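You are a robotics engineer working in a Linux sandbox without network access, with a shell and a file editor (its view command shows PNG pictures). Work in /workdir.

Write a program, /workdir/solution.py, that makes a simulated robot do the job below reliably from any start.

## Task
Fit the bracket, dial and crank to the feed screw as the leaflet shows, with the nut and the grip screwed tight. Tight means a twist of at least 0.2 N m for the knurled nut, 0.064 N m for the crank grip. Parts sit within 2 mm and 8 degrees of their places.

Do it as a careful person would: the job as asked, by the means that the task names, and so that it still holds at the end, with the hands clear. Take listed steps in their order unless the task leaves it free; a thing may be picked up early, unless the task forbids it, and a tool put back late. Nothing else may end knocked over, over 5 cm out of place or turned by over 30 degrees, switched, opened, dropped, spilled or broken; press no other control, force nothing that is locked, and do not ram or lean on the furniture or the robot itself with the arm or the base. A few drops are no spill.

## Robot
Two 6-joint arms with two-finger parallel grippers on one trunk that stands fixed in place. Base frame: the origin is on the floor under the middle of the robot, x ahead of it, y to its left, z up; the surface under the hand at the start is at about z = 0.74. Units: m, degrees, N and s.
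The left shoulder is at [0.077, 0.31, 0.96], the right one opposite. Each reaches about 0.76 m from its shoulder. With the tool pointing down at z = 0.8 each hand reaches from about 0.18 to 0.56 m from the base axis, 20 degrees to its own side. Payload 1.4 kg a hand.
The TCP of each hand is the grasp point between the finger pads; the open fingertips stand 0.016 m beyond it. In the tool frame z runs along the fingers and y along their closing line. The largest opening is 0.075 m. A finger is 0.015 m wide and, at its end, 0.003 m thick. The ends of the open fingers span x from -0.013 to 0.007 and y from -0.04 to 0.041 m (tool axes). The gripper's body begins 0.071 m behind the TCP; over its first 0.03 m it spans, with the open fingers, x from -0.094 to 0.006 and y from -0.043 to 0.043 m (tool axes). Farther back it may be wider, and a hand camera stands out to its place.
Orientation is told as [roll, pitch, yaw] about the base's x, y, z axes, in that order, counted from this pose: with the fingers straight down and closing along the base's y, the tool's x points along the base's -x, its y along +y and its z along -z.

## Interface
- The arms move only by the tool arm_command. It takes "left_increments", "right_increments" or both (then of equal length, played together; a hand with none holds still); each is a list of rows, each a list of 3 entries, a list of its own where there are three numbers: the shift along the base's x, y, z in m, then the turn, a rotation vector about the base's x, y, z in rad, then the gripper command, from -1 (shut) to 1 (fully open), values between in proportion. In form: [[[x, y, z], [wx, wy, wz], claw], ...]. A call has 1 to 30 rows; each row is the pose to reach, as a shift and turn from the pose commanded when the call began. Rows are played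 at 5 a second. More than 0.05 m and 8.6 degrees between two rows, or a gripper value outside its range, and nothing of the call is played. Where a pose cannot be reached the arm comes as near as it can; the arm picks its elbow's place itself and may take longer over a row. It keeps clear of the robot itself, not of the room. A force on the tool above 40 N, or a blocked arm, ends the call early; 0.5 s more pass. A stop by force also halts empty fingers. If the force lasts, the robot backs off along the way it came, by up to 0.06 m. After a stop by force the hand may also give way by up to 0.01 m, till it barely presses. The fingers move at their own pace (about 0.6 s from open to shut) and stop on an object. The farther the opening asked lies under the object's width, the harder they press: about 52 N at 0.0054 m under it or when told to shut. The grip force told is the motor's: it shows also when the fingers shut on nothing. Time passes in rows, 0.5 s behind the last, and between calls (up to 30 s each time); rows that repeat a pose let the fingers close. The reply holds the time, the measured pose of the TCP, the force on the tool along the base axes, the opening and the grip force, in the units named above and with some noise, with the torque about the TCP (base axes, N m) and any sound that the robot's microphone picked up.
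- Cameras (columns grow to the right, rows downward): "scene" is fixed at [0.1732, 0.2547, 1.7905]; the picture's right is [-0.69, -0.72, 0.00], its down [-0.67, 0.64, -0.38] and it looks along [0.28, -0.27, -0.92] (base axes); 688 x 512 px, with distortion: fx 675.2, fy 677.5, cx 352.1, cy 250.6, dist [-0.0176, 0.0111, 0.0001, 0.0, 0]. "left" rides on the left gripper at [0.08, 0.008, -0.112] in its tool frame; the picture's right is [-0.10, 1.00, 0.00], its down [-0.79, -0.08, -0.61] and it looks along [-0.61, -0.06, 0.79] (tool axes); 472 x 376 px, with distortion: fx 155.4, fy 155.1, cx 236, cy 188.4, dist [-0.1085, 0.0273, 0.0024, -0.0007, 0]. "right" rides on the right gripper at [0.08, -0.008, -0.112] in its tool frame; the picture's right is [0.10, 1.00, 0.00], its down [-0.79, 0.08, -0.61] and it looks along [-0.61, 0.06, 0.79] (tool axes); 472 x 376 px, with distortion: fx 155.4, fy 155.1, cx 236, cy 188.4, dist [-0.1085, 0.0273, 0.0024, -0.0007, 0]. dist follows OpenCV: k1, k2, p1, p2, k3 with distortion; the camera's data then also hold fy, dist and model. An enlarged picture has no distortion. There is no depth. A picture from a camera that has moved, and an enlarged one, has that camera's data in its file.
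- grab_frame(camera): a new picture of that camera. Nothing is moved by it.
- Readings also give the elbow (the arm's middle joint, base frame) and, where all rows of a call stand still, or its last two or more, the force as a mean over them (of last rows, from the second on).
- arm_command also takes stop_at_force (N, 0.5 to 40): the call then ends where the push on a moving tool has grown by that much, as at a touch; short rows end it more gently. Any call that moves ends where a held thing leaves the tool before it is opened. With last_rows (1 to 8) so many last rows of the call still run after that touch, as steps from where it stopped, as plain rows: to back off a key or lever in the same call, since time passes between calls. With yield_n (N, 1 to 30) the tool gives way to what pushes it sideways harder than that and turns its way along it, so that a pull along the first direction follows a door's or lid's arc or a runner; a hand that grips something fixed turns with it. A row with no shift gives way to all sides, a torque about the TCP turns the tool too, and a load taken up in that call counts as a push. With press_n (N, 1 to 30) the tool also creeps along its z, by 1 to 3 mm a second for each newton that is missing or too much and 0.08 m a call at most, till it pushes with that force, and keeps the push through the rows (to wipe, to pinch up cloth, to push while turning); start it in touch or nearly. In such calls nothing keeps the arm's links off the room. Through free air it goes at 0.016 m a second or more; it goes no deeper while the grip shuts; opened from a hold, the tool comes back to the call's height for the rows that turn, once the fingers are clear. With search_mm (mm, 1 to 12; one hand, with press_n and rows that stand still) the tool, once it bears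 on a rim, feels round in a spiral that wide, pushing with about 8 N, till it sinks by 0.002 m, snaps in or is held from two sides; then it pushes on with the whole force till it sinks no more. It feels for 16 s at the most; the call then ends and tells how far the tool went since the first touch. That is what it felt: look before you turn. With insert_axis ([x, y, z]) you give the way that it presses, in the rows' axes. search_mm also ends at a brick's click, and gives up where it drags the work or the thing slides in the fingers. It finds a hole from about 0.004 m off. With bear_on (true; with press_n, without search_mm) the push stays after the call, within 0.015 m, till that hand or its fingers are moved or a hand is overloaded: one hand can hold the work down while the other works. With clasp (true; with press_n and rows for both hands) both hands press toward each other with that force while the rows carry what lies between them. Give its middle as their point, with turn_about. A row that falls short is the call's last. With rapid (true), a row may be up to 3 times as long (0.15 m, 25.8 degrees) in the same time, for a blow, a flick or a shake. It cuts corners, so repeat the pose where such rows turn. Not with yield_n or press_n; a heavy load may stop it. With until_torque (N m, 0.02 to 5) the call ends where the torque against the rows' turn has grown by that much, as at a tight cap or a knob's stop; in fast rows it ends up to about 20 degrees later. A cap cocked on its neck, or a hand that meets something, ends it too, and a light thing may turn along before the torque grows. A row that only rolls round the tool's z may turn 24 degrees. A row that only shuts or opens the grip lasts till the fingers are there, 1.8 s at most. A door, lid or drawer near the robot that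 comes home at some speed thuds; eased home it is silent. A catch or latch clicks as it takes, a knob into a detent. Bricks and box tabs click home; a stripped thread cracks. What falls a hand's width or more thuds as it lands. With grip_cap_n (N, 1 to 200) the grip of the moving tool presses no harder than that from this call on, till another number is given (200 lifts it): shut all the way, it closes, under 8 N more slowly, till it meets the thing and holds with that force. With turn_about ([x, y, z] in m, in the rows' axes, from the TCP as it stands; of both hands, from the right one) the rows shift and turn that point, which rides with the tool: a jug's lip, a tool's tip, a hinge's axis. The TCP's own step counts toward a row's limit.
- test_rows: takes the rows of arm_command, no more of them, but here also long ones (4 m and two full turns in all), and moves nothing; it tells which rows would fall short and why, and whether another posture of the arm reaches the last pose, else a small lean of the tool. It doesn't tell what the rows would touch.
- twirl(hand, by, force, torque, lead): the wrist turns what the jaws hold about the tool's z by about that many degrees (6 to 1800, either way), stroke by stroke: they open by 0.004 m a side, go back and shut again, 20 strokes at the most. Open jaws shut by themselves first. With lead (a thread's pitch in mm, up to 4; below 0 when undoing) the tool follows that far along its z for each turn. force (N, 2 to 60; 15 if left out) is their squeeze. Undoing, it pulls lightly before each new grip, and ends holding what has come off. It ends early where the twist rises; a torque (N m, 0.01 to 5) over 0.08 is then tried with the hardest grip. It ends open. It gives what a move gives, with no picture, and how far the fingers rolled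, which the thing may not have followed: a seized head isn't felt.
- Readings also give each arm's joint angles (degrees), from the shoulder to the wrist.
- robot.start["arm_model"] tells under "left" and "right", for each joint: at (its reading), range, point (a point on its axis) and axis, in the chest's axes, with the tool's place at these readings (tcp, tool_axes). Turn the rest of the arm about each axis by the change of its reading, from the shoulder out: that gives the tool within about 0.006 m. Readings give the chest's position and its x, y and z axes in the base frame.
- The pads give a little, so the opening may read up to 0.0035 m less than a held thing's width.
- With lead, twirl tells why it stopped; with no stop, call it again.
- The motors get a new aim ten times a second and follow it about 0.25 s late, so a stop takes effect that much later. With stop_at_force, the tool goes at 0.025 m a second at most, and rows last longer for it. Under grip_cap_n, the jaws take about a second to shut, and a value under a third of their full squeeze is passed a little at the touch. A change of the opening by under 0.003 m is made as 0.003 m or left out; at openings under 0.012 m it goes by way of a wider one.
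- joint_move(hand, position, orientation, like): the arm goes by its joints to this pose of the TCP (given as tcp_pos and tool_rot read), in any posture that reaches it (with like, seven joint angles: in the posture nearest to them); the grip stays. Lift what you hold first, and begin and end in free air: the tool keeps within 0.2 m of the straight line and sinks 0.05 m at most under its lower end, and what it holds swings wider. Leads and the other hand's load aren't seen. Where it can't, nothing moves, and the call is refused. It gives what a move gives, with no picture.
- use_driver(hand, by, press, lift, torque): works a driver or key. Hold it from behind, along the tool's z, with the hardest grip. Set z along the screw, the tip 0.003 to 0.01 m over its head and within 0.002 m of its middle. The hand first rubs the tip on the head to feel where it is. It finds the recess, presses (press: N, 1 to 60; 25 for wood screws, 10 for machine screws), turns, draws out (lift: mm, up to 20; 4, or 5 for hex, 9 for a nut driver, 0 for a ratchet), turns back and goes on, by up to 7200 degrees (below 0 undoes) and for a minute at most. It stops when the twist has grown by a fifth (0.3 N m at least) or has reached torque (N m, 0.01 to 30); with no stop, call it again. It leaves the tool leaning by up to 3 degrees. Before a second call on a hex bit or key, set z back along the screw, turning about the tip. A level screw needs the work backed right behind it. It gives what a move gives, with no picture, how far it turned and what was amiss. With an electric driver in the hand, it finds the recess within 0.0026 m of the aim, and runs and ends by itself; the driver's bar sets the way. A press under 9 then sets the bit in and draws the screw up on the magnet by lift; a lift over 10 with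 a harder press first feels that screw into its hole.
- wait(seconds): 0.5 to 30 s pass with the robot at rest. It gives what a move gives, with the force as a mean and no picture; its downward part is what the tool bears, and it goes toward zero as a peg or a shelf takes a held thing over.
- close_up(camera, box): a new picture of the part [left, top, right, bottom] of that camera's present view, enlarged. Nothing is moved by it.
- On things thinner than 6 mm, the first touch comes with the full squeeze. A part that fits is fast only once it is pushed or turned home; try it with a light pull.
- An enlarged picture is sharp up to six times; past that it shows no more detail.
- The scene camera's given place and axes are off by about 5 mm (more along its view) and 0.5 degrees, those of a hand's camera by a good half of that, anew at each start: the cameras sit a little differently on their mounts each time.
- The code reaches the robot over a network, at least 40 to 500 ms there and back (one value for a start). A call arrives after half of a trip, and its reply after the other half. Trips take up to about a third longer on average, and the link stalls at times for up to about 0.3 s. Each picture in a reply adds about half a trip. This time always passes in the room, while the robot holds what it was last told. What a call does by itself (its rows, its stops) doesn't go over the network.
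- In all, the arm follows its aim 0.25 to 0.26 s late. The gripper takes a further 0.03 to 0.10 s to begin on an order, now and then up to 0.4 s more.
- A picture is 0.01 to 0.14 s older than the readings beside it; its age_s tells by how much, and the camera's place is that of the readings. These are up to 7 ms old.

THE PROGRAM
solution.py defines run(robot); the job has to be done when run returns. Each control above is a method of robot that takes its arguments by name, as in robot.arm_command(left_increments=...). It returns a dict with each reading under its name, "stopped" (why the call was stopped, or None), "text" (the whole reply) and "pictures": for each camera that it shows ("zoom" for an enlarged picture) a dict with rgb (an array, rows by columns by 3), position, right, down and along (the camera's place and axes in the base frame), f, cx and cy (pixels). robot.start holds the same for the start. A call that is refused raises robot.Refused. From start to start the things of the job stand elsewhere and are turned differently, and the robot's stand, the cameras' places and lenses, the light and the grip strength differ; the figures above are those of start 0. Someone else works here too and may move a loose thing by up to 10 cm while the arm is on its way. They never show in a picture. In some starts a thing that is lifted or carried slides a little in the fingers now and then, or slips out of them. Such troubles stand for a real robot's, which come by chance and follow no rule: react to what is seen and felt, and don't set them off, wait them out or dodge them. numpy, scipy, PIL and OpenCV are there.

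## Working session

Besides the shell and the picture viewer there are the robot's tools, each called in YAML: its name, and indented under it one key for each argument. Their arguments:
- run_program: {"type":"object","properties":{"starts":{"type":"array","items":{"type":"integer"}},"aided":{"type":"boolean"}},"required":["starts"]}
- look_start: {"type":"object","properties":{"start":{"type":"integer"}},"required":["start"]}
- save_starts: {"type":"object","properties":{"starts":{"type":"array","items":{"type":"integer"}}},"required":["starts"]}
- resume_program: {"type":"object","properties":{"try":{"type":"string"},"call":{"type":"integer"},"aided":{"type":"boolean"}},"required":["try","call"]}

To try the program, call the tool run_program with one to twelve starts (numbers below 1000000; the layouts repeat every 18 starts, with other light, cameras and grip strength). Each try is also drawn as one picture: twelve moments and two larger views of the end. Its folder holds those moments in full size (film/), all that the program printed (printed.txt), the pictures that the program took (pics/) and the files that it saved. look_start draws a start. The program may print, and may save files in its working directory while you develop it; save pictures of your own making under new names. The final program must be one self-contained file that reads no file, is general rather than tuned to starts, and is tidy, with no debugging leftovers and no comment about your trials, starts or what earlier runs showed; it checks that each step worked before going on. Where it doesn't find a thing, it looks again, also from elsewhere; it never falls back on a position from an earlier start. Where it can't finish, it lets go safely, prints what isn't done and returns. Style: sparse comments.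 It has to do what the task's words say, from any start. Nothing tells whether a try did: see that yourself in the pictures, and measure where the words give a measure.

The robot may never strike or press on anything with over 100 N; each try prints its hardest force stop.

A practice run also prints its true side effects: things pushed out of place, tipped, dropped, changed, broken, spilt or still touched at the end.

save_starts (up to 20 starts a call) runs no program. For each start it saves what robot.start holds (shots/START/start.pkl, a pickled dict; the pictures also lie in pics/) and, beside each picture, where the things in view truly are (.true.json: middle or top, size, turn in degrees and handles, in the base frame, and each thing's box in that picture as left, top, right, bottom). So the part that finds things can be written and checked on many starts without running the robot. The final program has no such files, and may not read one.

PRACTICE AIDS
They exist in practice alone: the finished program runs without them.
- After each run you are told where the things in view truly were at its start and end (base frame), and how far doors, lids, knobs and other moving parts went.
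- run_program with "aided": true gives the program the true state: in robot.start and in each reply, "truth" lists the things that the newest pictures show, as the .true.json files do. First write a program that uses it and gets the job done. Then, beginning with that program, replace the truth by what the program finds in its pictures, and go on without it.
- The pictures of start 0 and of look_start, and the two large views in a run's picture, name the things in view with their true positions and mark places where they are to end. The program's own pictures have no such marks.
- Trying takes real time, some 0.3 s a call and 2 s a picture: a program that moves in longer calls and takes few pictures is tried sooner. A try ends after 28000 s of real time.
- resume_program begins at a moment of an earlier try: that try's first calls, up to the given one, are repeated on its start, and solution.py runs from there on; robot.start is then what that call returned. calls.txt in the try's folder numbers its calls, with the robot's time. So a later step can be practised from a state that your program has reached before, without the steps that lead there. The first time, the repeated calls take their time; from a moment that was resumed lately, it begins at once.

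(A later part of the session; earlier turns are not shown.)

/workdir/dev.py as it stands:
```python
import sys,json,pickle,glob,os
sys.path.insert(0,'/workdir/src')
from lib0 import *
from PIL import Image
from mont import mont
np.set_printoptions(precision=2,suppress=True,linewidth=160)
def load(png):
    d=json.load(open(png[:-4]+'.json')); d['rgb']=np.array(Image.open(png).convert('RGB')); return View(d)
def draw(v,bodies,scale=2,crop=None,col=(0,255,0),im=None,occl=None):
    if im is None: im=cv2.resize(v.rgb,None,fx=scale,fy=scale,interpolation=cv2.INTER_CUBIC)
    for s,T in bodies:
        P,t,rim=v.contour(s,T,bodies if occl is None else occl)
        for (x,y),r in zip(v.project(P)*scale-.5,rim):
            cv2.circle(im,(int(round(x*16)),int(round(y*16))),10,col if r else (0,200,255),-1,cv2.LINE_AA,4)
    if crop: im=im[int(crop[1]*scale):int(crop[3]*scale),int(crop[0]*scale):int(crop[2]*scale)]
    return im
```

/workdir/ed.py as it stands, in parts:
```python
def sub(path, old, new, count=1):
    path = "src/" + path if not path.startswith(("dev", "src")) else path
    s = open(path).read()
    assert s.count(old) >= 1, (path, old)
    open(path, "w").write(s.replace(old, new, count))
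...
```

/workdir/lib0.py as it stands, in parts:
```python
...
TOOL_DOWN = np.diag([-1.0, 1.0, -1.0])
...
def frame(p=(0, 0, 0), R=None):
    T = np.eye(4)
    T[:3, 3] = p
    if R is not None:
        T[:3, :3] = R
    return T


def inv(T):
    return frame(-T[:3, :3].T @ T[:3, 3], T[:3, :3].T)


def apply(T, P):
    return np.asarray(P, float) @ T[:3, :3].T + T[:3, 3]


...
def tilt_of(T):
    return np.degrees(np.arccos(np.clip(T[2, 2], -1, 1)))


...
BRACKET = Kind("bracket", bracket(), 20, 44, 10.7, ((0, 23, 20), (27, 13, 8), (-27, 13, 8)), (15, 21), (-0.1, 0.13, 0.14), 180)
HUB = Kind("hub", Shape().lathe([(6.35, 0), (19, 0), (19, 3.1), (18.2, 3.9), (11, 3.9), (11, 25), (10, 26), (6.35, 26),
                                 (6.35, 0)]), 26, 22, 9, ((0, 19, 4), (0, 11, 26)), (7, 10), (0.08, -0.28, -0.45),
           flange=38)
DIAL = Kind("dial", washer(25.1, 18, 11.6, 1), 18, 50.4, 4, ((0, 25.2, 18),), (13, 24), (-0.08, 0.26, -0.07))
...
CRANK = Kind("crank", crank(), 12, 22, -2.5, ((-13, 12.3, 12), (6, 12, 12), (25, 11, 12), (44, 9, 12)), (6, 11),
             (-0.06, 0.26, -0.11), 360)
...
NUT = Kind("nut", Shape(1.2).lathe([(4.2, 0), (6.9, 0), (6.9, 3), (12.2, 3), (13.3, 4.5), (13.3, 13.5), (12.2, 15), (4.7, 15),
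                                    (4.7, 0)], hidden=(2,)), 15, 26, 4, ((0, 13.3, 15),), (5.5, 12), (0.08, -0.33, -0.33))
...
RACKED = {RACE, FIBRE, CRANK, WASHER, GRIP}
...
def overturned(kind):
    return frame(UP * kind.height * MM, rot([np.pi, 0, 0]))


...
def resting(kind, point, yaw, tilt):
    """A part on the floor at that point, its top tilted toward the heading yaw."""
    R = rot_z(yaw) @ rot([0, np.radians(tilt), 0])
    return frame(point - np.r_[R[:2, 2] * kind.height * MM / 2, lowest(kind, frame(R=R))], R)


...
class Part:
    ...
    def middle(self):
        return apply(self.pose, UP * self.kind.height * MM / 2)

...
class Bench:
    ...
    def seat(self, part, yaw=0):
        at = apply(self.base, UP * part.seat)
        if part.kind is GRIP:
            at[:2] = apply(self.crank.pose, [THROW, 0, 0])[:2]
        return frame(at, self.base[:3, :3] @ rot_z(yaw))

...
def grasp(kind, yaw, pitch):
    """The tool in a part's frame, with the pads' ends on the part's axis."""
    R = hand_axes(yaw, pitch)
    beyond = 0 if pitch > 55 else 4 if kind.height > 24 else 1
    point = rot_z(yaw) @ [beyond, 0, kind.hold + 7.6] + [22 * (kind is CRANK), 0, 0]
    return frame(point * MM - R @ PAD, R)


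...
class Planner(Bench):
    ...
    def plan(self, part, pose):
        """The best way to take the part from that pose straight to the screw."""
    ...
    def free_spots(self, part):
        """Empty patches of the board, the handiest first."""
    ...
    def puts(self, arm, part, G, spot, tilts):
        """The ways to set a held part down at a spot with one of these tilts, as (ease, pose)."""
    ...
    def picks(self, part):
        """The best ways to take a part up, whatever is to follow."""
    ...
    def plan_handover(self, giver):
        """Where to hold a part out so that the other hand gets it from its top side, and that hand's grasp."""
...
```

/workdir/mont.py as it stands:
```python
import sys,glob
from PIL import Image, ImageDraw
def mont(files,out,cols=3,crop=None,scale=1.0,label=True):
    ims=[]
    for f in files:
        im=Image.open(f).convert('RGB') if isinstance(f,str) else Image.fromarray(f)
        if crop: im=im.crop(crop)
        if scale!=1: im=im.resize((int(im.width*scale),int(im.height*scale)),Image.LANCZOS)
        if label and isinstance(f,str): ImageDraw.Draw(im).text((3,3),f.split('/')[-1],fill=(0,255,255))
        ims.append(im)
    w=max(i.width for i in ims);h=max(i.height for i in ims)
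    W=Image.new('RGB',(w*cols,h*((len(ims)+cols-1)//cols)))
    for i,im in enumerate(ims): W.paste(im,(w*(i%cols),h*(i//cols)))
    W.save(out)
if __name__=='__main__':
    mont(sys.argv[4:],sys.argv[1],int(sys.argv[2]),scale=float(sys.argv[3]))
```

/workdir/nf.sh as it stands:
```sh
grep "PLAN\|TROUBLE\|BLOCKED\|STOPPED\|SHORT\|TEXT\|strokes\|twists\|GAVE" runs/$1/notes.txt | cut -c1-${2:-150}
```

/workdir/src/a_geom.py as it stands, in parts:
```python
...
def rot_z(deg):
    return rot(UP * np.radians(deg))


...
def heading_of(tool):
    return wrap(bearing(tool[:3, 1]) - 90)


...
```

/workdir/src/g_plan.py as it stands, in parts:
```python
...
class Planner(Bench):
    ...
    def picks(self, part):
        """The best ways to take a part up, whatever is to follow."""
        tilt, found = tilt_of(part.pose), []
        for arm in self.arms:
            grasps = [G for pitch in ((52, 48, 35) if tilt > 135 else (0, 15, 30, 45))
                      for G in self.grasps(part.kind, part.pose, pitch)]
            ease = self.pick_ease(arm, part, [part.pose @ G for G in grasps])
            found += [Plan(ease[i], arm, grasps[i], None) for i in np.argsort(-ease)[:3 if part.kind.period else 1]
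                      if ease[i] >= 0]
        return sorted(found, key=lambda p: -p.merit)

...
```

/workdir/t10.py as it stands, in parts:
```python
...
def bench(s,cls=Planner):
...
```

```bash
cd /workdir && cat > t50.py <<'E'
from t10 import *
for s in (0,):
  for kind in (BRACKET,HUB,DIAL,CRANK):
    for y in (0.2,-0.2):
        b=bench(s);p=next(p for p in b.parts if p.kind is kind)
        for q in b.parts:
            if q is not p and q.kind not in RACKED: q.pose=None
        t0=time.time()
        if kind is CRANK:
            for q in b.parts[:6]: q.pose=b.seat(q,-90);q.fitted=True
            p.pose=b.seat(p,-90);pl=b.plan(p,p.pose)
            if y<0: continue
            pl.arm.load,pl.arm.held=p,inv(pl.grasp)@overturned(CRANK)
        else:
            p.pose=resting(kind,apply(b.base,[-.06,y,0]),30,180)
            pk=b.picks(p)
            if not pk: print(kind.name,y,'no pick');continue
            pl=pk[0];pl.arm.load,pl.arm.held=p,inv(pl.grasp)
        t1=time.time()
        try:
            h=b.plan_handover(pl.arm)
            tk=h.target@h.grasp;gv=h.target@inv(pl.arm.held)
            print(kind.name,y,pl.arm.side,round(pl.merit,1),'HO',round(h.merit,1),h.target[:3,3],'tilt',round(tilt_of(h.target)),'giver z',gv[:3,2].round(2),'taker z',tk[:3,2].round(2),'pitch',round(tilt_of(h.grasp@frame(R=TOOL_DOWN))),f'{t1-t0:.0f}s {time.time()-t1:.0f}s')
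            h.arm.load,h.arm.held=p,inv(h.grasp);p.pose=h.target
            n=0
            for spot in b.free_spots(p)[:40]:
                n+=1
                if b.puts(h.arm,p,h.grasp,spot,[0]): print('   put ok at spot',n);break
            else: print('   NO PUT')
        except Trouble as e: print(kind.name,y,e)
E
timeout 560 python t50.py; cat t10.out | cut -c1-420
```

```text
bracket 0.2 right 10.0 HO 16.3 [ 0.3  -0.1   0.96] tilt 79 giver z [-0.15  0.9  -0.41] taker z [ 0.33 -0.92 -0.19] pitch 10 0s 6s
   put ok at spot 2
bracket -0.2 right 9.9 HO 15.4 [ 0.37 -0.1   0.9 ] tilt 78 giver z [-0.12  0.92 -0.36] taker z [ 0.46 -0.87 -0.19] pitch 10 0s 6s
   put ok at spot 2
hub 0.2 right 10.0 HO 19.0 [0.37 0.1  0.96] tilt 109 giver z [ 0.69  0.72 -0.13] taker z [ 0.02 -0.91 -0.42] pitch 45 0s 6s
   put ok at spot 1
hub -0.2 right 10.0 HO 15.1 [0.37 0.1  0.9 ] tilt 103 giver z [ 0.62  0.69 -0.38] taker z [-0.11 -0.93 -0.36] pitch 34 0s 7s
   put ok at spot 1
dial 0.2 right 10.0 HO 16.5 [ 0.3  -0.1   0.96] tilt 79 giver z [-0.15  0.9  -0.41] taker z [ 0.33 -0.92 -0.19] pitch 10 0s 6s
   put ok at spot 2
dial -0.2 right 10.0 HO 14.9 [0.37 0.1  0.9 ] tilt 103 giver z [ 0.62  0.69 -0.38] taker z [-0.1  -0.84 -0.53] pitch 45 0s 6s
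   put ok at spot 1
crank 0.2 left 12.3 HO 7.6 [ 0.37 -0.1   0.96] tilt 77 giver z [ 0.31 -0.93 -0.19] taker z [ 0.7   0.65 -0.28] pitch 10 0s 4s
   put ok at spot 1
0 TH l12 p45 -40>-40 e71/137|BR r12 p45 49>-0 e96/109|TH r12 p45 50>30 e103/115|HU r12 p45 62>30 e101/68|DI l10 p45 -15>-40 e71/116|FI r12 p45 20>30 e104/158|CR r13 p45 90>90 e72/88|BL l12 p45 -60>-40 e72/61|NU (first 120; r45 100..-40) r10 p45 19>70 e89/109|GR (first 125; r45 90..-50) r12 p45 -10>70 e86/132 3s
1 TH r12 p45 60>30 e59/75|BR l12 p45 -6>-40 e103/123|TH l12 p40 0>-40 e97/157|HU l12 p45 19>-40 e103/130|DI l10 p45 21>-40 e104/149|FI l12 p45 -40>-40 e105/133|CR [r10 p45 90>30 e70/91]r12 p45 30>90 e45/74|BL l12 p45 -50>-40 e105/120|NU NONE|GR (first 75; l45 40..-100) r12 p45 20>70 e60/127 4s
2 TH l12 p45 -30>-40 e68/134|BR l11 p45 -68>-10 e59/136|TH r12 p45 50>30 e83/93|HU l12 p45 -11>-40 e65/127|DI l10 p45 -2>-40 e68/126|FI l12 p45 -50>-40 e69/90|CR [r9 p45 90>30 e91/72]r14 p45 30>90 e48/94|BL r11 p45 10>30 e83/147|NU (first 95; r45 85..-25) r10 p45 7>70 e66/106|GR (first 105; r45 85..-35) r12 p45 0>70 e65/120 3s
3 TH r12 p45 40>30 e90/118|BR l10 p52 35>-70 e54/81|TH r12 p45 50>30 e90/105|HU r12 p52 54>30 e98/62|DI l10 p45 -3>-40 e52/109|FI r12 p45 20>30 e90/146|CR r10 p45 90>90 e46/67|BL r12 p45 10>30 e90/150|NU (first 110; r45 85..-40) r10 p45 -5>70 e71/90|GR (first 115; r45 85..-45) r12 p45 -10>70 e68/119 3s
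4 TH l12 p45 -40>-40 e71/137|BR r12 p45 57>70 e87/98|TH r12 p45 50>30 e103/115|HU l12 p45 -5>-40 e69/123|DI r10 p45 61>30 e103/72|FI r12 p45 20>30 e104/158|CR r13 p45 90>90 e72/88|BL l12 p45 -60>-40 e72/61|NU (first 120; r45 100..-40) r10 p45 40>70 e89/149|GR (first 125; r45 90..-50) r12 p45 -10>70 e86/132 2s
5 TH l12 p45 -20>-40 e59/129|BR l11 p45 -57>-20 e58/119|TH l12 p45 -20>-40 e59/134|HU l12 p45 -4>-40 e56/89|DI l9 p45 -42>-40 e59/125|FI l12 p45 -40>-40 e60/91|CR [r6 p52 90>30 e79/46]r14 p72 30>90 e51/108|BL l12 p45 -50>-40 e60/73|NU (first 70; l55 15..-75) r10 p52 1>60 e57/152|GR (first 60; r55 75..-20) r12 p45 0>50 e50/104 3s
6 TH l12 p45 -30>-40 e68/134|BR r11 p45 47>-10 e65/134|TH r12 p45 50>30 e83/93|HU l12 p45 2>-40 e65/139|DI l10 p45 -10>-40 e68/145|FI l12 p45 -50>-40 e69/90|CR [r9 p45 90>30 e91/72]r14 p45 30>90 e48/94|BL r11 p45 10>30 e83/147|NU (first 95; r45 85..-25) r10 p45 12>70 e66/99|GR (first 105; r45 85..-35) r12 p45 0>70 e65/120 3s
7 TH l12 p45 -30>-40 e68/134|BR r12 p45 37>-10 e66/74|TH r12 p45 50>30 e83/93|HU l12 p45 -5>-40 e65/121|DI l10 p45 -10>-40 e68/146|FI l12 p45 -50>-40 e69/90|CR [r9 p45 90>30 e91/72]r14 p45 30>90 e48/94|BL r11 p45 10>30 e83/147|NU (first 95; r45 85..-25) r10 p45 45>70 e66/121|GR (first 105; r45 85..-35) r12 p45 0>70 e65/120 3s
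8 TH l12 p45 -30>-40 e93/151|BR r12 p45 45>60 e81/59|TH l12 p45 -20>-40 e93/157|HU l12 p45 6>-40 e91/132|DI l10 p45 7>-40 e92/155|FI l12 p45 -50>-40 e93/113|CR r13 p45 90>90 e64/94|BL l12 p45 -60>-40 e93/96|NU (first 100; l45 30..-100) l10 p45 -62>0 e83/78|GR (first 105; r45 100..-35) r12 p45 10>70 e79/132 2s
9 TH l12 p45 -10>-40 e91/148|BR l12 p45 -6>-20 e92/100|TH l12 p45 0>-40 e91/150|HU l12 p45 21>-40 e89/141|DI l10 p45 12>-40 e91/114|FI l12 p45 -40>-40 e92/123|CR [r9 p45 90>30 e53/71]r12 p60 30>90 e46/86|BL l11 p45 -50>-40 e92/111|NU (first 50; l45 45..-90) r10 p52 23>60 e54/126|GR (first 35; l45 35..-85) r12 p45 20>40 e50/113 3s
10 TH r12 p45 40>30 e73/107|BR r4 p40 61>60 e43/151|TH r12 p45 40>30 e73/94|HU l5 p52 -6>-40 e44/105|DI r10 p52 42>30 e86/56|FI r12 p45 10>30 e74/134|CR [r2 p40 90>30 e73/35]r8 p72 30>90 e38/120|BL r11 p45 10>30 e74/137|NU NONE|GR (first 95; r45 70..-35) r12 p45 -10>60 e55/104 4s
11 TH r12 p45 40>30 e90/118|BR r12 p45 57>70 e70/60|TH r12 p45 50>30 e90/105|HU l12 p52 -8>-40 e67/121|DI l10 p45 -1>-40 e52/138|FI r12 p45 20>30 e90/147|CR r10 p45 90>90 e47/67|BL r12 p45 10>30 e91/150|NU (first 110; r45 85..-40) r10 p45 33>70 e71/145|GR (first 115; r45 85..-45) r12 p45 -10>70 e68/119 3s
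12 TH r12 p45 50>30 e96/117|BR l11 p45 13>-80 e65/94|TH l12 p45 -30>-40 e83/152|HU l12 p45 0>-40 e81/152|DI r10 p45 60>30 e96/77|FI r12 p45 30>30 e97/153|CR r13 p45 90>90 e70/92|BL l12 p45 -60>-40 e84/81|NU (first 95; r45 100..-35) l9 p45 -53>0 e69/146|GR (first 120; r45 100..-40) r12 p45 0>70 e84/133 3s
13 TH l12 p45 -30>-40 e68/134|BR l12 p45 -11>-60 e59/102|TH r12 p45 50>30 e83/93|HU l12 p45 0>-40 e65/104|DI l10 p45 -2>-40 e68/141|FI l12 p45 -50>-40 e69/90|CR [r9 p45 90>30 e91/72]r14 p45 30>90 e48/95|BL r11 p45 10>30 e83/147|NU (first 95; r45 85..-25) r10 p45 -11>70 e66/138|GR (first 105; r45 85..-35) r12 p45 0>70 e65/120 2s
14 TH l12 p45 -20>-40 e100/156|BR l12 p45 4>-40 e98/112|TH r12 p45 60>30 e75/71|HU l12 p45 6>-40 e98/143|DI l10 p45 0>-40 e99/160|FI r12 p45 40>30 e76/140|CR r13 p45 90>90 e55/93|BL r12 p45 30>30 e76/149|NU (first 80; l45 40..-100) r10 p45 27>70 e68/138|GR (first 90; l45 30..-100) r12 p45 10>70 e71/130 2s
15 TH r12 p45 50>30 e73/96|BR r12 p45 39>40 e71/69|TH l12 p45 -20>-40 e78/146|HU l12 p45 5>-40 e76/110|DI l10 p45 2>-40 e78/140|FI r12 p45 30>30 e73/137|CR [r9 p45 90>30 e82/74]r15 p60 30>90 e63/107|BL r12 p45 20>30 e74/144|NU (first 85; l45 20..-85) r10 p45 2>70 e58/122|GR (first 95; r45 85..-25) r12 p45 10>70 e59/119 3s
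16 TH l12 p45 -20>-40 e86/145|BR r12 p45 68>40 e57/101|TH l12 p45 -10>-40 e86/149|HU l12 p45 4>-40 e84/108|DI l10 p45 14>-40 e86/148|FI l12 p45 -40>-40 e86/114|CR [r9 p45 90>30 e70/74]r15 p60 30>90 e57/98|BL l12 p45 -50>-40 e87/99|NU (first 50; l45 35..-85) r10 p45 22>50 e57/81|GR (first 70; l45 20..-85) r12 p45 10>60 e58/117 2s
17 TH l12 p45 -30>-40 e93/151|BR l11 p45 -77>10 e74/153|TH l12 p45 -20>-40 e93/157|HU l12 p45 7>-40 e91/149|DI l10 p45 -1>-40 e92/129|FI l12 p45 -50>-40 e93/113|CR r13 p45 90>90 e64/94|BL l12 p45 -60>-40 e93/96|NU (first 95; l45 30..-100) r10 p45 8>70 e77/103|GR (first 105; r45 100..-35) r12 p45 10>70 e79/132 2s
```

```bash
cd /workdir && grep -n "def plan_ferry" -A42 src_v4/g_plan.py | cut -c1-170; grep -n "def grasps" -A16 src_v4/g_plan.py | cut -c1-170; cat > t51.py <<'E'
from t10 import *
for s in (1,10):
    b=bench(s);p=b.parts[8]
    for q in b.parts[:8]: q.pose=b.seat(q,-90);q.fitted=True
    p.pose=resting(NUT,np.r_[p.middle[:2],.74],0,180)
    pk=b.picks(p);print([(k.arm.side,round(k.merit,1)) for k in pk])
    for spot in b.free_spots(p)[:5]:
        print([len(b.puts(k.arm,p,k.grasp,spot,[90])) for k in pk])
E
python t51.py
```

```text
120:    def plan_ferry(self, part):
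121-        """A way to set the part down on the board so that it can go on from there."""
122-        inverted, picks = tilt_of(part.pose) > 135, []
123-        for arm in self.arms:
124-            grasps = [G for pitch in ((52, 48) if inverted else (0, 15, 30, 45)) for G in self.grasps(part.kind, part.pose, pitch)]
125-            ease = self.pick_ease(arm, part, [part.pose @ G for G in grasps])
126-            picks += [(ease[i], arm, grasps[i]) for i in np.argsort(-ease)[:3 if part.kind.period else 1] if ease[i] >= 0]
127-        best = None
128-        for spot in self.free_spots(part)[:40]:
129-            for ease, arm, G in sorted(picks, key=lambda p: -p[0])[:3]:
130-                for put, target in self.puts(arm, part, G, spot)[:6]:
131-                    if best and min(put, ease + 3) <= best.merit:
132-                        break
133-                    onward = self.plan(part, target)
134-                    if onward and (not best or min(put, ease + 3, onward.merit) > best.merit):
135-                        best = Plan(min(put, ease + 3, onward.merit), arm, G, target)
136-                    if best and best.merit >= min(6, ease + 3):
137-                        return best
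138-        return best
139-
140-    def sweep(self, arm, part, G):
141-        """The longest run of turns, falling, through which the hand can hold a part on its thread."""
142-        yaws = np.arange(130, -131, -5) - heading_of(G)
143-        poses = [self.seat(part, yaw) @ G for yaw in yaws]
144-        ease = self.ease(arm, poses, 0.01, gape(part.kind), self.obstacles([p for p in self.parts if p.fitted or p is part]))
145-        rates = np.abs(np.gradient(arm.chain.solve(poses)[0], axis=0)).max(1) / np.radians(5)
146-        good = yaws[(ease > 1) & (rates < 1.9)]
147-        return max(np.split(good, np.flatnonzero(np.diff(good) < -6) + 1), key=len)
148-
149-    def plan_strokes(self, part):
150-        """The hand, grasp and turns for screwing a part down."""
151-        options = [(arm, frame(np.array([1 + (pitch - 45) / 6, 0, -2]) * MM) @ grasp(part.kind, 0, pitch), pitch)
152-                   for pitch in (45, 55, 65, 75) for arm in self.arms]
153-        sweeps = [self.sweep(arm, part, G) for arm, G, _ in options]
154-        i = np.argmax([min(len(s), 29) - 0.1 * o[2] for s, o in zip(sweeps, options)])
155-        if len(sweeps[i]) < 8:
156-            raise Trouble(f"no hand can turn the {part.kind.name}")
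157-        cut = max(0, len(sweeps[i]) - 29) // 2
158-        return *options[i][:2], sweeps[i][cut:cut + 29]
48:    def grasps(self, kind, pose, pitch):
49-        """The ways to close on a part with the hand at about this lean."""
50-        tilt = tilt_of(pose)
51-        over = frame(UP * kind.height * MM, rot([0, np.pi, 0]))
52-        if tilt > 135:
53-            return [over @ grasp(kind, yaw, pitch) for yaw in range(0, 360, 10)]
54-        if tilt > 45:
55-            down = bearing(-pose[2, :2])
56-            ways = [grasp(kind, down, tilt + pitch), over @ grasp(kind, 180 - down, 180 - tilt + pitch)]
57-        else:
58-            ways = [grasp(kind, yaw, pitch) for yaw in range(0, 360, 180 if kind is CRANK else 10)]
59-        foot = apply(inv(self.base), [*pose[:2, 3], lowest(kind, pose)])
60-        floor = foot[2] + BOARD_TOP if tilt > 45 or foot[2] < 0.003 else 0
61-        tips = np.array([FINGER_CORNER, [-0.005, 0, 0.016]])
62-        return [inv(pose) @ raised(pose @ G, max(0, floor + 0.6 * MM - apply(pose @ G, tips)[:, 2].min())) for G in ways]
63-
64-    def yaws(self, part, G):
[('left', np.float64(9.1)), ('right', np.float64(8.9))]
[0, 0]
[0, 0]
[0, 0]
[0, 0]
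[0, 0]
[('right', np.float64(9.0))]
[0]
[0]
[0]
[0]
[0]
```

```bash
cd /workdir && grep -n "def puts" -A20 src_v4/g_plan.py | cut -c1-170; cat >> t51.py <<'E'
    k=pk[0];G=k.grasp;spot=b.free_spots(p)[0]
    print('G z in part',G[:3,2].round(2),'y',G[:3,1].round(2),'heading',heading_of(G))
    for side in (0,180):
        T=resting(NUT,spot,0+side,98)@frame(R=rot_z(side-heading_of(G)))
        print(side,(T@G)[:3,2].round(2),(T@G)[:3,1].round(2),(T@G)[:3,0].round(2))
E
python t51.py | tail -3; grep -n "def heading_of" -A3 src/a_geom.py; grep -n "def hand_axes" -A3 src/a_geom.py
```

```text
107:    def puts(self, arm, part, G, spot):
108-        """The ways to set a held part down at a spot, as (ease, pose); only upright or on its side."""
109-        kind = part.kind
110-        headings = range(-110, 111, 20)
111-        poses = [] if kind is GRIP else [frame(spot, rot_z(h - heading_of(G))) for h in headings]
112-        for tilt in (t for t in RESTS.get(kind, ()) if t < 180):
113-            for h, side in product(headings, (0, 180)):
114-                # The axis is left leaning a little the way that it stands, and drops flat when let go.
115-                lean = 8 * (kind is NUT and tilt_of(part.pose) > 135)
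116-                poses.append(resting(kind, spot, h + side, tilt + lean) @ frame(R=rot_z(side - heading_of(G))))
117-        ease = self.pick_ease(arm, part, [T @ G for T in poses])
118-        return sorted(((e, T) for e, T in zip(ease, poses) if e >= 2), key=lambda p: -p[0])
119-
120-    def plan_ferry(self, part):
121-        """A way to set the part down on the board so that it can go on from there."""
122-        inverted, picks = tilt_of(part.pose) > 135, []
123-        for arm in self.arms:
124-            grasps = [G for pitch in ((52, 48) if inverted else (0, 15, 30, 45)) for G in self.grasps(part.kind, part.pose, pitch)]
125-            ease = self.pick_ease(arm, part, [part.pose @ G for G in grasps])
126-            picks += [(ease[i], arm, grasps[i]) for i in np.argsort(-ease)[:3 if part.kind.period else 1] if ease[i] >= 0]
127-        best = None
G z in part [-0.5  -0.29  0.82] y [-0.5   0.87 -0.  ] heading 30.0
0 [0.89 0.   0.45] [-0.  1.  0.] [ 0.45  0.   -0.89]
180 [-0.73  0.   -0.68] [ 0.  1. -0.] [-0.68  0.    0.73]
87:def heading_of(tool):
88-    return wrap(bearing(tool[:3, 1]) - 90)
89-
90-
95:def hand_axes(yaw, pitch):
96-    """Fingers leaning `pitch` degrees from straight down toward the heading `yaw`."""
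97-    return rot_z(yaw) @ rot([0, -np.radians(pitch), 0]) @ TOOL_DOWN
98-
```

```bash
cd /workdir && python - <<'E'
from ed import *
sub('src/g_plan.py','''        tilt, found = tilt_of(part.pose), []
        for arm in self.arms:
            grasps = [G for pitch in ((52, 48, 35) if tilt > 135 else (0, 15, 30, 45))
                      for G in self.grasps(part.kind, part.pose, pitch)]
''','''        pitches = (0, 15, 30, 45) if tilt_of(part.pose) < 135 else (52, 48) if part.kind is NUT else (48, 35)
        found = []
        for arm in self.arms:
            grasps = [G for pitch in pitches for G in self.grasps(part.kind, part.pose, pitch)]
''')
E
sh build.sh e0.py; python t10.py 1 10 | grep -o "NU.*" | cut -c1-200; cat e40.py; cat e29.py | head -40
```

```text
NU {r8 p132 70>-50 e85/158}(first 75; l45 45..-95) r10 p70 130>70 e95/108|GR (first 75; l45 40..-100) r12 p45 20>70 e60/127 2s
NU {r9 p132 10>-90 e53/109}(first 95; r55 75..-30) r10 p70 90>70 e85/104|GR (first 95; r45 70..-35) r12 p45 -10>60 e55/104 3s


def run(robot):
    job = restore(robot, "/workdir/runs/044_start109/state_p6_0.pkl")
    for a in job.arms:
        a.take(robot.start); a.command = a.read
    jaws = Arm.jaws
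    def firm(self, opening, **o):
        if "grip_cap_n" in o: o["grip_cap_n"] = 200
        return jaws(self, opening, **o)
    Arm.jaws = firm
    job.fit(job.crank)


def run(robot):
    job = restore(robot, "/workdir/runs/041_start54/state_p9_1.pkl")
    for a in job.arms:
        a.take(robot.start); a.command = a.read
    grip, crank = job.parts[9], job.crank
    crank.pose = job.seat(crank, -98)
    grip.pose = job.seat(grip)
    arm, G, yaws = job.plan_strokes(grip)
    yaw = 70
    grip.pose = job.seat(grip, yaw)
    job.approach(arm, grip, G)
    job.inspect(crank, [arm]); truth(job, "grip")
    over = 0.010
    for k in range(7):
        miss = (apply(job.seat(crank, -90), [THROW, 0, 0]) - apply(crank.pose, [THROW, 0, 0])) * [1, 1, 0]
        note("miss", miss, over)
        if norm(miss) < 0.001: break
        arm.steer(arm.readings([job.seat(grip, yaw) @ G])[0])
        arm.jaws(0, grip_cap_n=25)
        start = arm.command
        way = miss + unit(miss) * over
        arm.play([nudge(start, np.r_[way * s, 0, 0, 0]) for s in np.linspace(0.1, 1, 10)], hold=1)
        note("pushed", arm.force / 1e3, gap(arm.command, arm.read), gap(arm.read, start))
        arm.play([nudge(start, np.r_[way * (1 - s) + miss * s, 0, 0, 0]) for s in (0.33, 0.66, 1)], hold=1)
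        note("back", arm.force / 1e3, gap(arm.command, arm.read), gap(arm.read, start))
        arm.jaws(0.038)
        job.inspect(crank, [arm]); truth(job, "grip")
        over += 0.004
    job.release(arm, 0.035)
    for a in job.arms: job.park(a)
```

run_program:
  starts: [100,109,113,106]
  aided: true

```text
start 100: the program crashed; ended at 22 s after 12 calls; force stops 0; side effects: none; picture: runs/049_start100/film.png
truly, at the start (base frame, m): thrust race middle [0.465, 0.025, 0.766], turned -90.0 degrees; thrust race middle [0.465, 0.085, 0.766], turned -90.0 degrees; screw bracket middle [0.395, -0.065, 0.761], turned 95.0 degrees; dial hub middle [0.599, 0.207, 0.768], turned -16.0 degrees; graduated dial middle [0.503, 0.201, 0.764], turned 172.0 degrees; fibre washer middle [0.465, -0.195, 0.764], turned -90.0 degrees; crank arm middle [0.58, -0.249, 0.768], turned -90.0 degrees; black washer middle [0.465, -0.26, 0.764], turned -90.0 degrees; knurled nut middle [0.528, -0.477, 0.747], turned 59.0 degrees; crank grip middle [0.58, -0.355, 0.788], turned -90.0 degrees
truly, at the end (base frame, m): thrust race middle [0.465, 0.025, 0.766], turned -90.0 degrees; thrust race middle [0.465, 0.085, 0.766], turned -90.0 degrees; screw bracket middle [0.395, -0.065, 0.761], turned 95.0 degrees; dial hub middle [0.599, 0.207, 0.768], turned -16.0 degrees; graduated dial middle [0.503, 0.201, 0.764], turned 172.0 degrees; fibre washer middle [0.465, -0.195, 0.764], turned -90.0 degrees; crank arm middle [0.58, -0.249, 0.768], turned -90.0 degrees; black washer middle [0.465, -0.26, 0.764], turned -90.0 degrees; knurled nut middle [0.528, -0.477, 0.747], turned 59.0 degrees; crank grip middle [0.58, -0.355, 0.788], turned -90.0 degrees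; feed screw middle [0.58, -0.085, 0.845], turned -90.0 degrees; feed screw board middle [0.545, -0.085, 0.758], turned -90.0 degrees
Stopped: the board with the feed screw wasn't found. Not done: thrust race, bracket, thrust race, hub, dial, fibre washer, crank, black washer, nut, grip
Traceback (most recent call last):
  File "solution.py", line 2220, in run
    job.free_hands()
    ~~~~~~~~~~~~~~^^
  File "solution.py", line 2159, in free_hands
    elif arm.claw < -0.9 or self.clearance([arm.pose], hand_balls(arm.opening), np.r_[self.obstacles(), self.SPINDLE])[0] < 0.015:
                                                                                      ~~~~~~~~~~~~~~^^
  File "solution.py", line 1252, in obstacles
    back, rows = inv(self.base), []
                 ~~~^^^^^^^^^^^
  File "solution.py", line 56, in inv
    return frame(-T[:3, :3].T @ T[:3, 3], T[:3, :3].T)
                  ~^^^^^^^^
TypeError: 'NoneType' object is not subscriptable

start 109: the program ran to its end; ended at 1867 s after 978 calls; force stops 0; side effects: none; picture: runs/049_start109/film.png
truly, at the start (base frame, m): thrust race middle [0.365, 0.225, 0.766], turned -90.0 degrees; thrust race middle [0.365, 0.285, 0.766], turned -90.0 degrees; screw bracket middle [0.513, 0.219, 0.765], turned 124.0 degrees; dial hub middle [0.477, 0.41, 0.768], turned 99.0 degrees; graduated dial middle [0.399, 0.424, 0.764], turned -19.0 degrees; fibre washer middle [0.365, 0.005, 0.764], turned -90.0 degrees; crank arm middle [0.48, -0.048, 0.768], turned -90.0 degrees; black washer middle [0.365, -0.06, 0.764], turned -90.0 degrees; knurled nut middle [0.269, -0.056, 0.747], turned 57.0 degrees; crank grip middle [0.48, -0.155, 0.788], turned -90.0 degrees; feed screw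 middle [0.48, 0.115, 0.845], turned -90.0 degrees; feed screw board middle [0.445, 0.115, 0.758], turned -90.0 degrees
truly, at the end (base frame, m): thrust race middle [0.48, 0.114, 0.851], turned -119.0 degrees; thrust race middle [0.48, 0.114, 0.876], turned -131.0 degrees; screw bracket middle [0.48, 0.115, 0.866], turned 87.0 degrees; dial hub middle [0.48, 0.115, 0.894], turned 46.0 degrees; graduated dial middle [0.48, 0.115, 0.894], turned -82.0 degrees; fibre washer middle [0.48, 0.115, 0.905], turned -91.0 degrees; crank arm middle [0.479, 0.101, 0.913], turned -93.0 degrees; black washer middle [0.48, 0.115, 0.921], turned -82.0 degrees; knurled nut middle [0.48, 0.115, 0.931], turned 135.0 degrees; crank grip middle [0.478, 0.071, 0.938], turned -41.0 degrees; feed screw middle [0.48, 0.115, 0.845], turned -90.0 degrees; feed screw board middle [0.445, 0.115, 0.758], turned -90.0 degrees

start 113: the program ran to its end; ended at 1709 s after 1148 calls; force stops 0; side effects: none; picture: runs/049_start113/film.png
truly, at the start (base frame, m): thrust race middle [0.465, 0.125, 0.766], turned -90.0 degrees; thrust race middle [0.465, 0.185, 0.766], turned -90.0 degrees; screw bracket middle [0.439, 0.032, 0.765], turned 53.0 degrees; dial hub middle [0.626, 0.231, 0.768], turned -4.0 degrees; graduated dial middle [0.472, 0.302, 0.764], turned 38.0 degrees; fibre washer middle [0.465, -0.095, 0.764], turned -90.0 degrees; crank arm middle [0.58, -0.148, 0.768], turned -90.0 degrees; black washer middle [0.465, -0.16, 0.764], turned -90.0 degrees; knurled nut middle [0.434, -0.309, 0.763], turned 101.0 degrees; crank grip middle [0.58, -0.255, 0.788], turned -90.0 degrees
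truly, at the end (base frame, m): thrust race middle [0.58, 0.015, 0.851], turned -113.0 degrees; thrust race middle [0.58, 0.015, 0.876], turned -113.0 degrees; screw bracket middle [0.58, 0.015, 0.866], turned 86.0 degrees; dial hub middle [0.58, 0.015, 0.894], turned -51.0 degrees; graduated dial middle [0.58, 0.015, 0.894], turned 41.0 degrees; fibre washer middle [0.58, 0.015, 0.905], turned -86.0 degrees; crank arm middle [0.578, 0.002, 0.913], turned -98.0 degrees; black washer middle [0.58, 0.016, 0.921], turned -80.0 degrees; knurled nut middle [0.58, 0.015, 0.931], turned 71.0 degrees; crank grip middle [0.574, -0.028, 0.938], turned -59.0 degrees
Stopped: the fingers didn't get round the grip. Not done:

start 106: the program ran to its end; ended at 1696 s after 1071 calls; force stops 0; side effects: none; picture: runs/049_start106/film.png
truly, at the start (base frame, m): thrust race middle [0.415, 0.175, 0.766], turned -90.0 degrees; thrust race middle [0.415, 0.235, 0.766], turned -90.0 degrees; screw bracket middle [0.341, 0.2, 0.759], turned 120.0 degrees; dial hub middle [0.573, 0.318, 0.768], turned 104.0 degrees; graduated dial middle [0.416, 0.375, 0.764], turned 24.0 degrees; fibre washer middle [0.415, -0.045, 0.764], turned -90.0 degrees; crank arm middle [0.53, -0.099, 0.768], turned -90.0 degrees; black washer middle [0.415, -0.11, 0.764], turned -90.0 degrees; knurled nut middle [0.595, -0.041, 0.763], turned 52.0 degrees; crank grip middle [0.53, -0.205, 0.788], turned -90.0 degrees; feed screw middle [0.53, 0.065, 0.845], turned -90.0 degrees; feed screw board middle [0.495, 0.065, 0.758], turned -90.0 degrees
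truly, at the end (base frame, m): screw bracket middle [0.53, 0.064, 0.866], turned 90.0 degrees; graduated dial middle [0.53, 0.065, 0.893], turned -23.0 degrees; fibre washer middle [0.53, 0.065, 0.904], turned -90.0 degrees; crank arm middle [0.53, 0.051, 0.913], turned -90.0 degrees; black washer middle [0.53, 0.065, 0.921], turned -79.0 degrees; knurled nut middle [0.529, 0.065, 0.93], turned -43.0 degrees; crank grip middle [0.529, 0.021, 0.938], turned -39.0 degrees
```

```bash
cd /workdir && cat runs/049_start100/notes.txt | cut -c1-200; ls runs/049_start100 runs/049_start100/pics; for s in 109 113 106; do echo == $s; sh nf.sh 049_start$s 130; done
```

```text
1s board [496.0 176.0] (0.235 0.306)
1s board [752.0 -368.0] (0.325 0.310)
1s SHORT 9 left  row 9 (row 9: joint 4 at its end (1 is at the shoulder); short by 0.007 m and 1.0 degrees)
1s SHORT 10 right row 9 (row 9: joint 4 at its end (1 is at the shoulder); short by 0.009 m and 1.0 degrees)
2s board [520.0 -368.0] (0.317 0.405)
2s GAVE UP the board with the feed screw wasn't found
runs/049_start100:
calls.txt
film
film.png
log.pkl
notes.txt
pics
printed.txt
solution.py

runs/049_start100/pics:
000_left.json
000_left.png
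000_right.json
000_right.png
000_scene.json
000_scene.png
004_left.json
004_left.png
005_right.json
005_right.png
009_left.json
009_left.png
010_right.json
010_right.png
014_left.json
014_left.png
015_right.json
015_right.png
== 109
0s SHORT 2 right row 6 (row 6: joint 4 at its end (1 is at the shoulder); short by 0.006 m and 0.0 degrees)
8s PLAN thrust race  right 11.9 pitch 45.0 60.0
10s PLAN bracket  left 11.9 pitch 45.0 -6.416
13s PLAN thrust race  left 11.9 pitch 45.0 0.000
16s PLAN hub  left 11.9 pitch 45.0 20.0
16s TROUBLE Lost the hub isn't where it was
17s PLAN hub  left 11.9 pitch 45.0 10.000
19s PLAN dial  left 9.915 pitch 45.0 20.0
24s PLAN fibre washer  left 11.9 pitch 45.0 -40.0
27s PLAN crank  right 8.837 pitch 40.0 90.0
30s PLAN crank  right 13.0 pitch 45.0 28.7
33s PLAN black washer  left 11.6 pitch 45.0 -50.0
35s PLAN nut  left 9.762 pitch 45.0 -70.0
38s strokes left 45.0 50.0 -90.0
42s twists (0.218 0.197 0.320 0.359)
42s PLAN grip  right 11.9 pitch 45.0 20.0
45s strokes left 45.0 45.0 -95.0
48s twists (0.122 0.188 0.121 0.104)
== 113
7s PLAN thrust race  left 11.5 pitch 52.0 -20.0
10s PLAN bracket  left 11.3 pitch 52.0 -37.4
12s PLAN thrust race  left 11.9 pitch 45.0 -20.0
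14s BLOCKED True 0.118 0.324
14s BLOCKED False 0.118 0.371
15s BLOCKED False 0.118 0.178
16s BLOCKED False 0.118 0.320
17s BLOCKED False 0.118 0.704
18s BLOCKED False 0.118 0.280
18s TROUBLE Trouble the thrust race won't go down
18s PLAN thrust race  left 11.9 pitch 45.0 -30.4
18s TROUBLE Lost the fingers didn't close on the thrust race
19s PLAN hub  left 11.5 pitch 52.0 -0.000
21s PLAN dial  left 9.299 pitch 45.0 -40.0
23s PLAN fibre washer  left 11.9 pitch 45.0 -40.0
26s PLAN crank  right 4.099 pitch 45.0 89.3
28s PLAN crank  right 9.758 pitch 72.0 29.5
30s PLAN black washer  left 11.5 pitch 45.0 -50.0
32s PLAN nut  right 9.398 pitch 52.0 -0.000
33s STOPPED 609 stopped in row 6 (right hand): the held thing left the tool; the commanded pose is now the measured one
33s TROUBLE Lost the nut has left the fingers
34s PLAN nut  right 9.344 pitch 52.0 -0.000
36s strokes left 65.0 20.0 -75.0
39s TROUBLE Trouble the fingers missed the nut
40s strokes left 65.0 20.0 -75.0
42s twists (0.364 0.450 0.411 0.394)
42s PLAN grip  right 11.5 pitch 45.0 0.000
45s strokes right 55.0 75.0 -20.0
48s twists (0.169 0.213 0.299 0.217)
48s GAVE UP the fingers didn't get round the grip
== 106
8s PLAN thrust race  left 11.9 pitch 45.0 -20.0
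10s PLAN bracket  right 11.9 pitch 45.0 60.6
13s PLAN thrust race  left 11.9 pitch 45.0 -10.0
16s PLAN hub  left 11.9 pitch 45.0 -0.000
16s STOPPED 228 stopped in row 10 (left hand): the held thing left the tool; the commanded pose is now the measured one
16s TEXT 228 heard: thud
16s TROUBLE Lost the hub has left the fingers
17s PLAN hub  left 11.9 pitch 45.0 -0.000
19s PLAN dial  left 9.897 pitch 45.0 10.0
20s STOPPED 296 stopped in row 5 (left hand): the held thing left the tool; the commanded pose is now the measured one
20s TROUBLE Lost the dial has left the fingers
20s PLAN dial  left 9.895 pitch 45.0 10.000
23s PLAN fibre washer  left 11.9 pitch 45.0 -40.0
25s PLAN crank  right 5.739 pitch 45.0 90.7
29s PLAN crank  right 14.6 pitch 60.0 33.1
32s PLAN black washer  left 11.5 pitch 45.0 -50.0
33s STOPPED 481 stopped in row 11 (left hand): the held thing left the tool; the commanded pose is now the measured one
33s TEXT 481 heard: thud
33s TROUBLE Lost the black washer has left the fingers
33s PLAN black washer  right 6.116 pitch 45.0 20.0
34s STOPPED 501 stopped in row 11 (right hand): the held thing left the tool; the commanded pose is now the measured one
34s TEXT 501 heard: thud
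34s TROUBLE Lost the black washer has left the fingers
34s PLAN black washer  right 6.121 pitch 45.0 20.0
37s PLAN nut  right 9.763 pitch 45.0 30.0
39s strokes left 45.0 35.0 -85.0
44s twists (0.270 0.346 0.432 0.427)
44s PLAN grip  right 11.9 pitch 45.0 10.000
48s strokes left 45.0 25.0 -85.0
52s twists (0.215 0.179 0.157 0.225)
```

```bash
cd /workdir && P=runs/049_start100/pics; python mont.py m.png 3 1.0 $P/004_left.png $P/009_left.png $P/014_left.png $P/005_right.png $P/010_right.png $P/015_right.png
```

```text
(no output)
```

View /workdir/m.png

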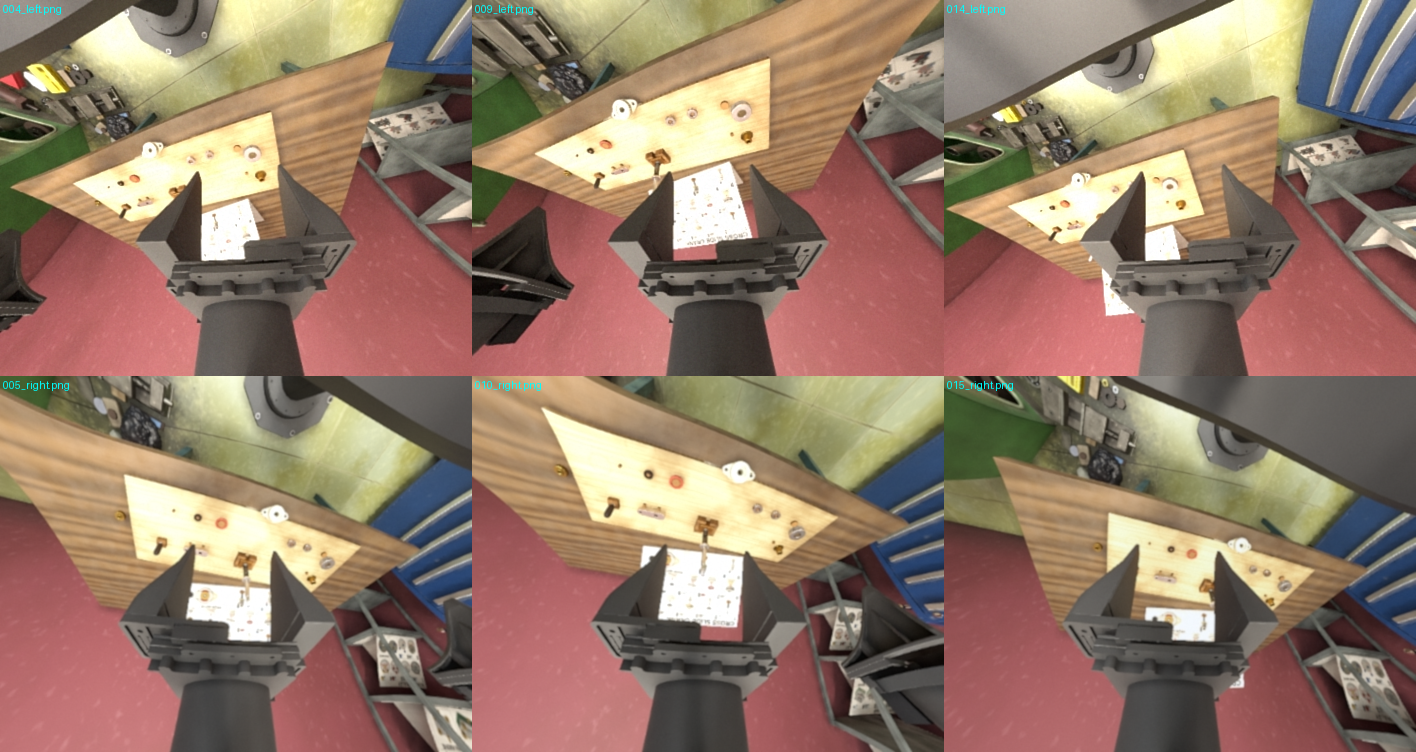

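save_starts:
  starts: [200,201,202,203,204,205,206,207,208,209,210,211,212,213,214,215,216,217,218,219]

```text
shots/200: start.pkl, pics/000_scene.true.json, pics/000_right.true.json, pics/000_left.true.json
shots/201: start.pkl, pics/000_scene.true.json, pics/000_right.true.json, pics/000_left.true.json
shots/202: start.pkl, pics/000_scene.true.json, pics/000_right.true.json, pics/000_left.true.json
shots/203: start.pkl, pics/000_scene.true.json, pics/000_right.true.json, pics/000_left.true.json
shots/204: start.pkl, pics/000_scene.true.json, pics/000_right.true.json, pics/000_left.true.json
shots/205: start.pkl, pics/000_scene.true.json, pics/000_right.true.json, pics/000_left.true.json
shots/206: start.pkl, pics/000_scene.true.json, pics/000_right.true.json, pics/000_left.true.json
shots/207: start.pkl, pics/000_scene.true.json, pics/000_right.true.json, pics/000_left.true.json
shots/208: start.pkl, pics/000_scene.true.json, pics/000_right.true.json, pics/000_left.true.json
shots/209: start.pkl, pics/000_scene.true.json, pics/000_right.true.json, pics/000_left.true.json
shots/210: start.pkl, pics/000_scene.true.json, pics/000_right.true.json, pics/000_left.true.json
shots/211: start.pkl, pics/000_scene.true.json, pics/000_right.true.json, pics/000_left.true.json
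shots/212: start.pkl, pics/000_scene.true.json, pics/000_right.true.json, pics/000_left.true.json
shots/213: start.pkl, pics/000_scene.true.json, pics/000_right.true.json, pics/000_left.true.json
shots/214: start.pkl, pics/000_scene.true.json, pics/000_right.true.json, pics/000_left.true.json
shots/215: start.pkl, pics/000_scene.true.json, pics/000_right.true.json, pics/000_left.true.json
shots/216: start.pkl, pics/000_scene.true.json, pics/000_right.true.json, pics/000_left.true.json
shots/217: start.pkl, pics/000_scene.true.json, pics/000_right.true.json, pics/000_left.true.json
shots/218: start.pkl, pics/000_scene.true.json, pics/000_right.true.json, pics/000_left.true.json
shots/219: start.pkl, pics/000_scene.true.json, pics/000_right.true.json, pics/000_left.true.json
```

save_starts:
  starts: [220,221,222,223,224,225,226,227,228,229,230,231,232,233,234,235,236,237,238,100]

```text
shots/220: start.pkl, pics/000_scene.true.json, pics/000_right.true.json, pics/000_left.true.json
shots/221: start.pkl, pics/000_scene.true.json, pics/000_right.true.json, pics/000_left.true.json
shots/222: start.pkl, pics/000_scene.true.json, pics/000_right.true.json, pics/000_left.true.json
shots/223: start.pkl, pics/000_scene.true.json, pics/000_right.true.json, pics/000_left.true.json
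shots/224: start.pkl, pics/000_scene.true.json, pics/000_right.true.json, pics/000_left.true.json
shots/225: start.pkl, pics/000_scene.true.json, pics/000_right.true.json, pics/000_left.true.json
shots/226: start.pkl, pics/000_scene.true.json, pics/000_right.true.json, pics/000_left.true.json
shots/227: start.pkl, pics/000_scene.true.json, pics/000_right.true.json, pics/000_left.true.json
shots/228: start.pkl, pics/000_scene.true.json, pics/000_right.true.json, pics/000_left.true.json
shots/229: start.pkl, pics/000_scene.true.json, pics/000_right.true.json, pics/000_left.true.json
shots/230: start.pkl, pics/000_scene.true.json, pics/000_right.true.json, pics/000_left.true.json
shots/231: start.pkl, pics/000_scene.true.json, pics/000_right.true.json, pics/000_left.true.json
shots/232: start.pkl, pics/000_scene.true.json, pics/000_right.true.json, pics/000_left.true.json
shots/233: start.pkl, pics/000_scene.true.json, pics/000_right.true.json, pics/000_left.true.json
shots/234: start.pkl, pics/000_scene.true.json, pics/000_right.true.json, pics/000_left.true.json
shots/235: start.pkl, pics/000_scene.true.json, pics/000_right.true.json, pics/000_left.true.json
shots/236: start.pkl, pics/000_scene.true.json, pics/000_right.true.json, pics/000_left.true.json
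shots/237: start.pkl, pics/000_scene.true.json, pics/000_right.true.json, pics/000_left.true.json
shots/238: start.pkl, pics/000_scene.true.json, pics/000_right.true.json, pics/000_left.true.json
shots/100: start.pkl, pics/000_scene.true.json, pics/000_right.true.json, pics/000_left.true.json
```

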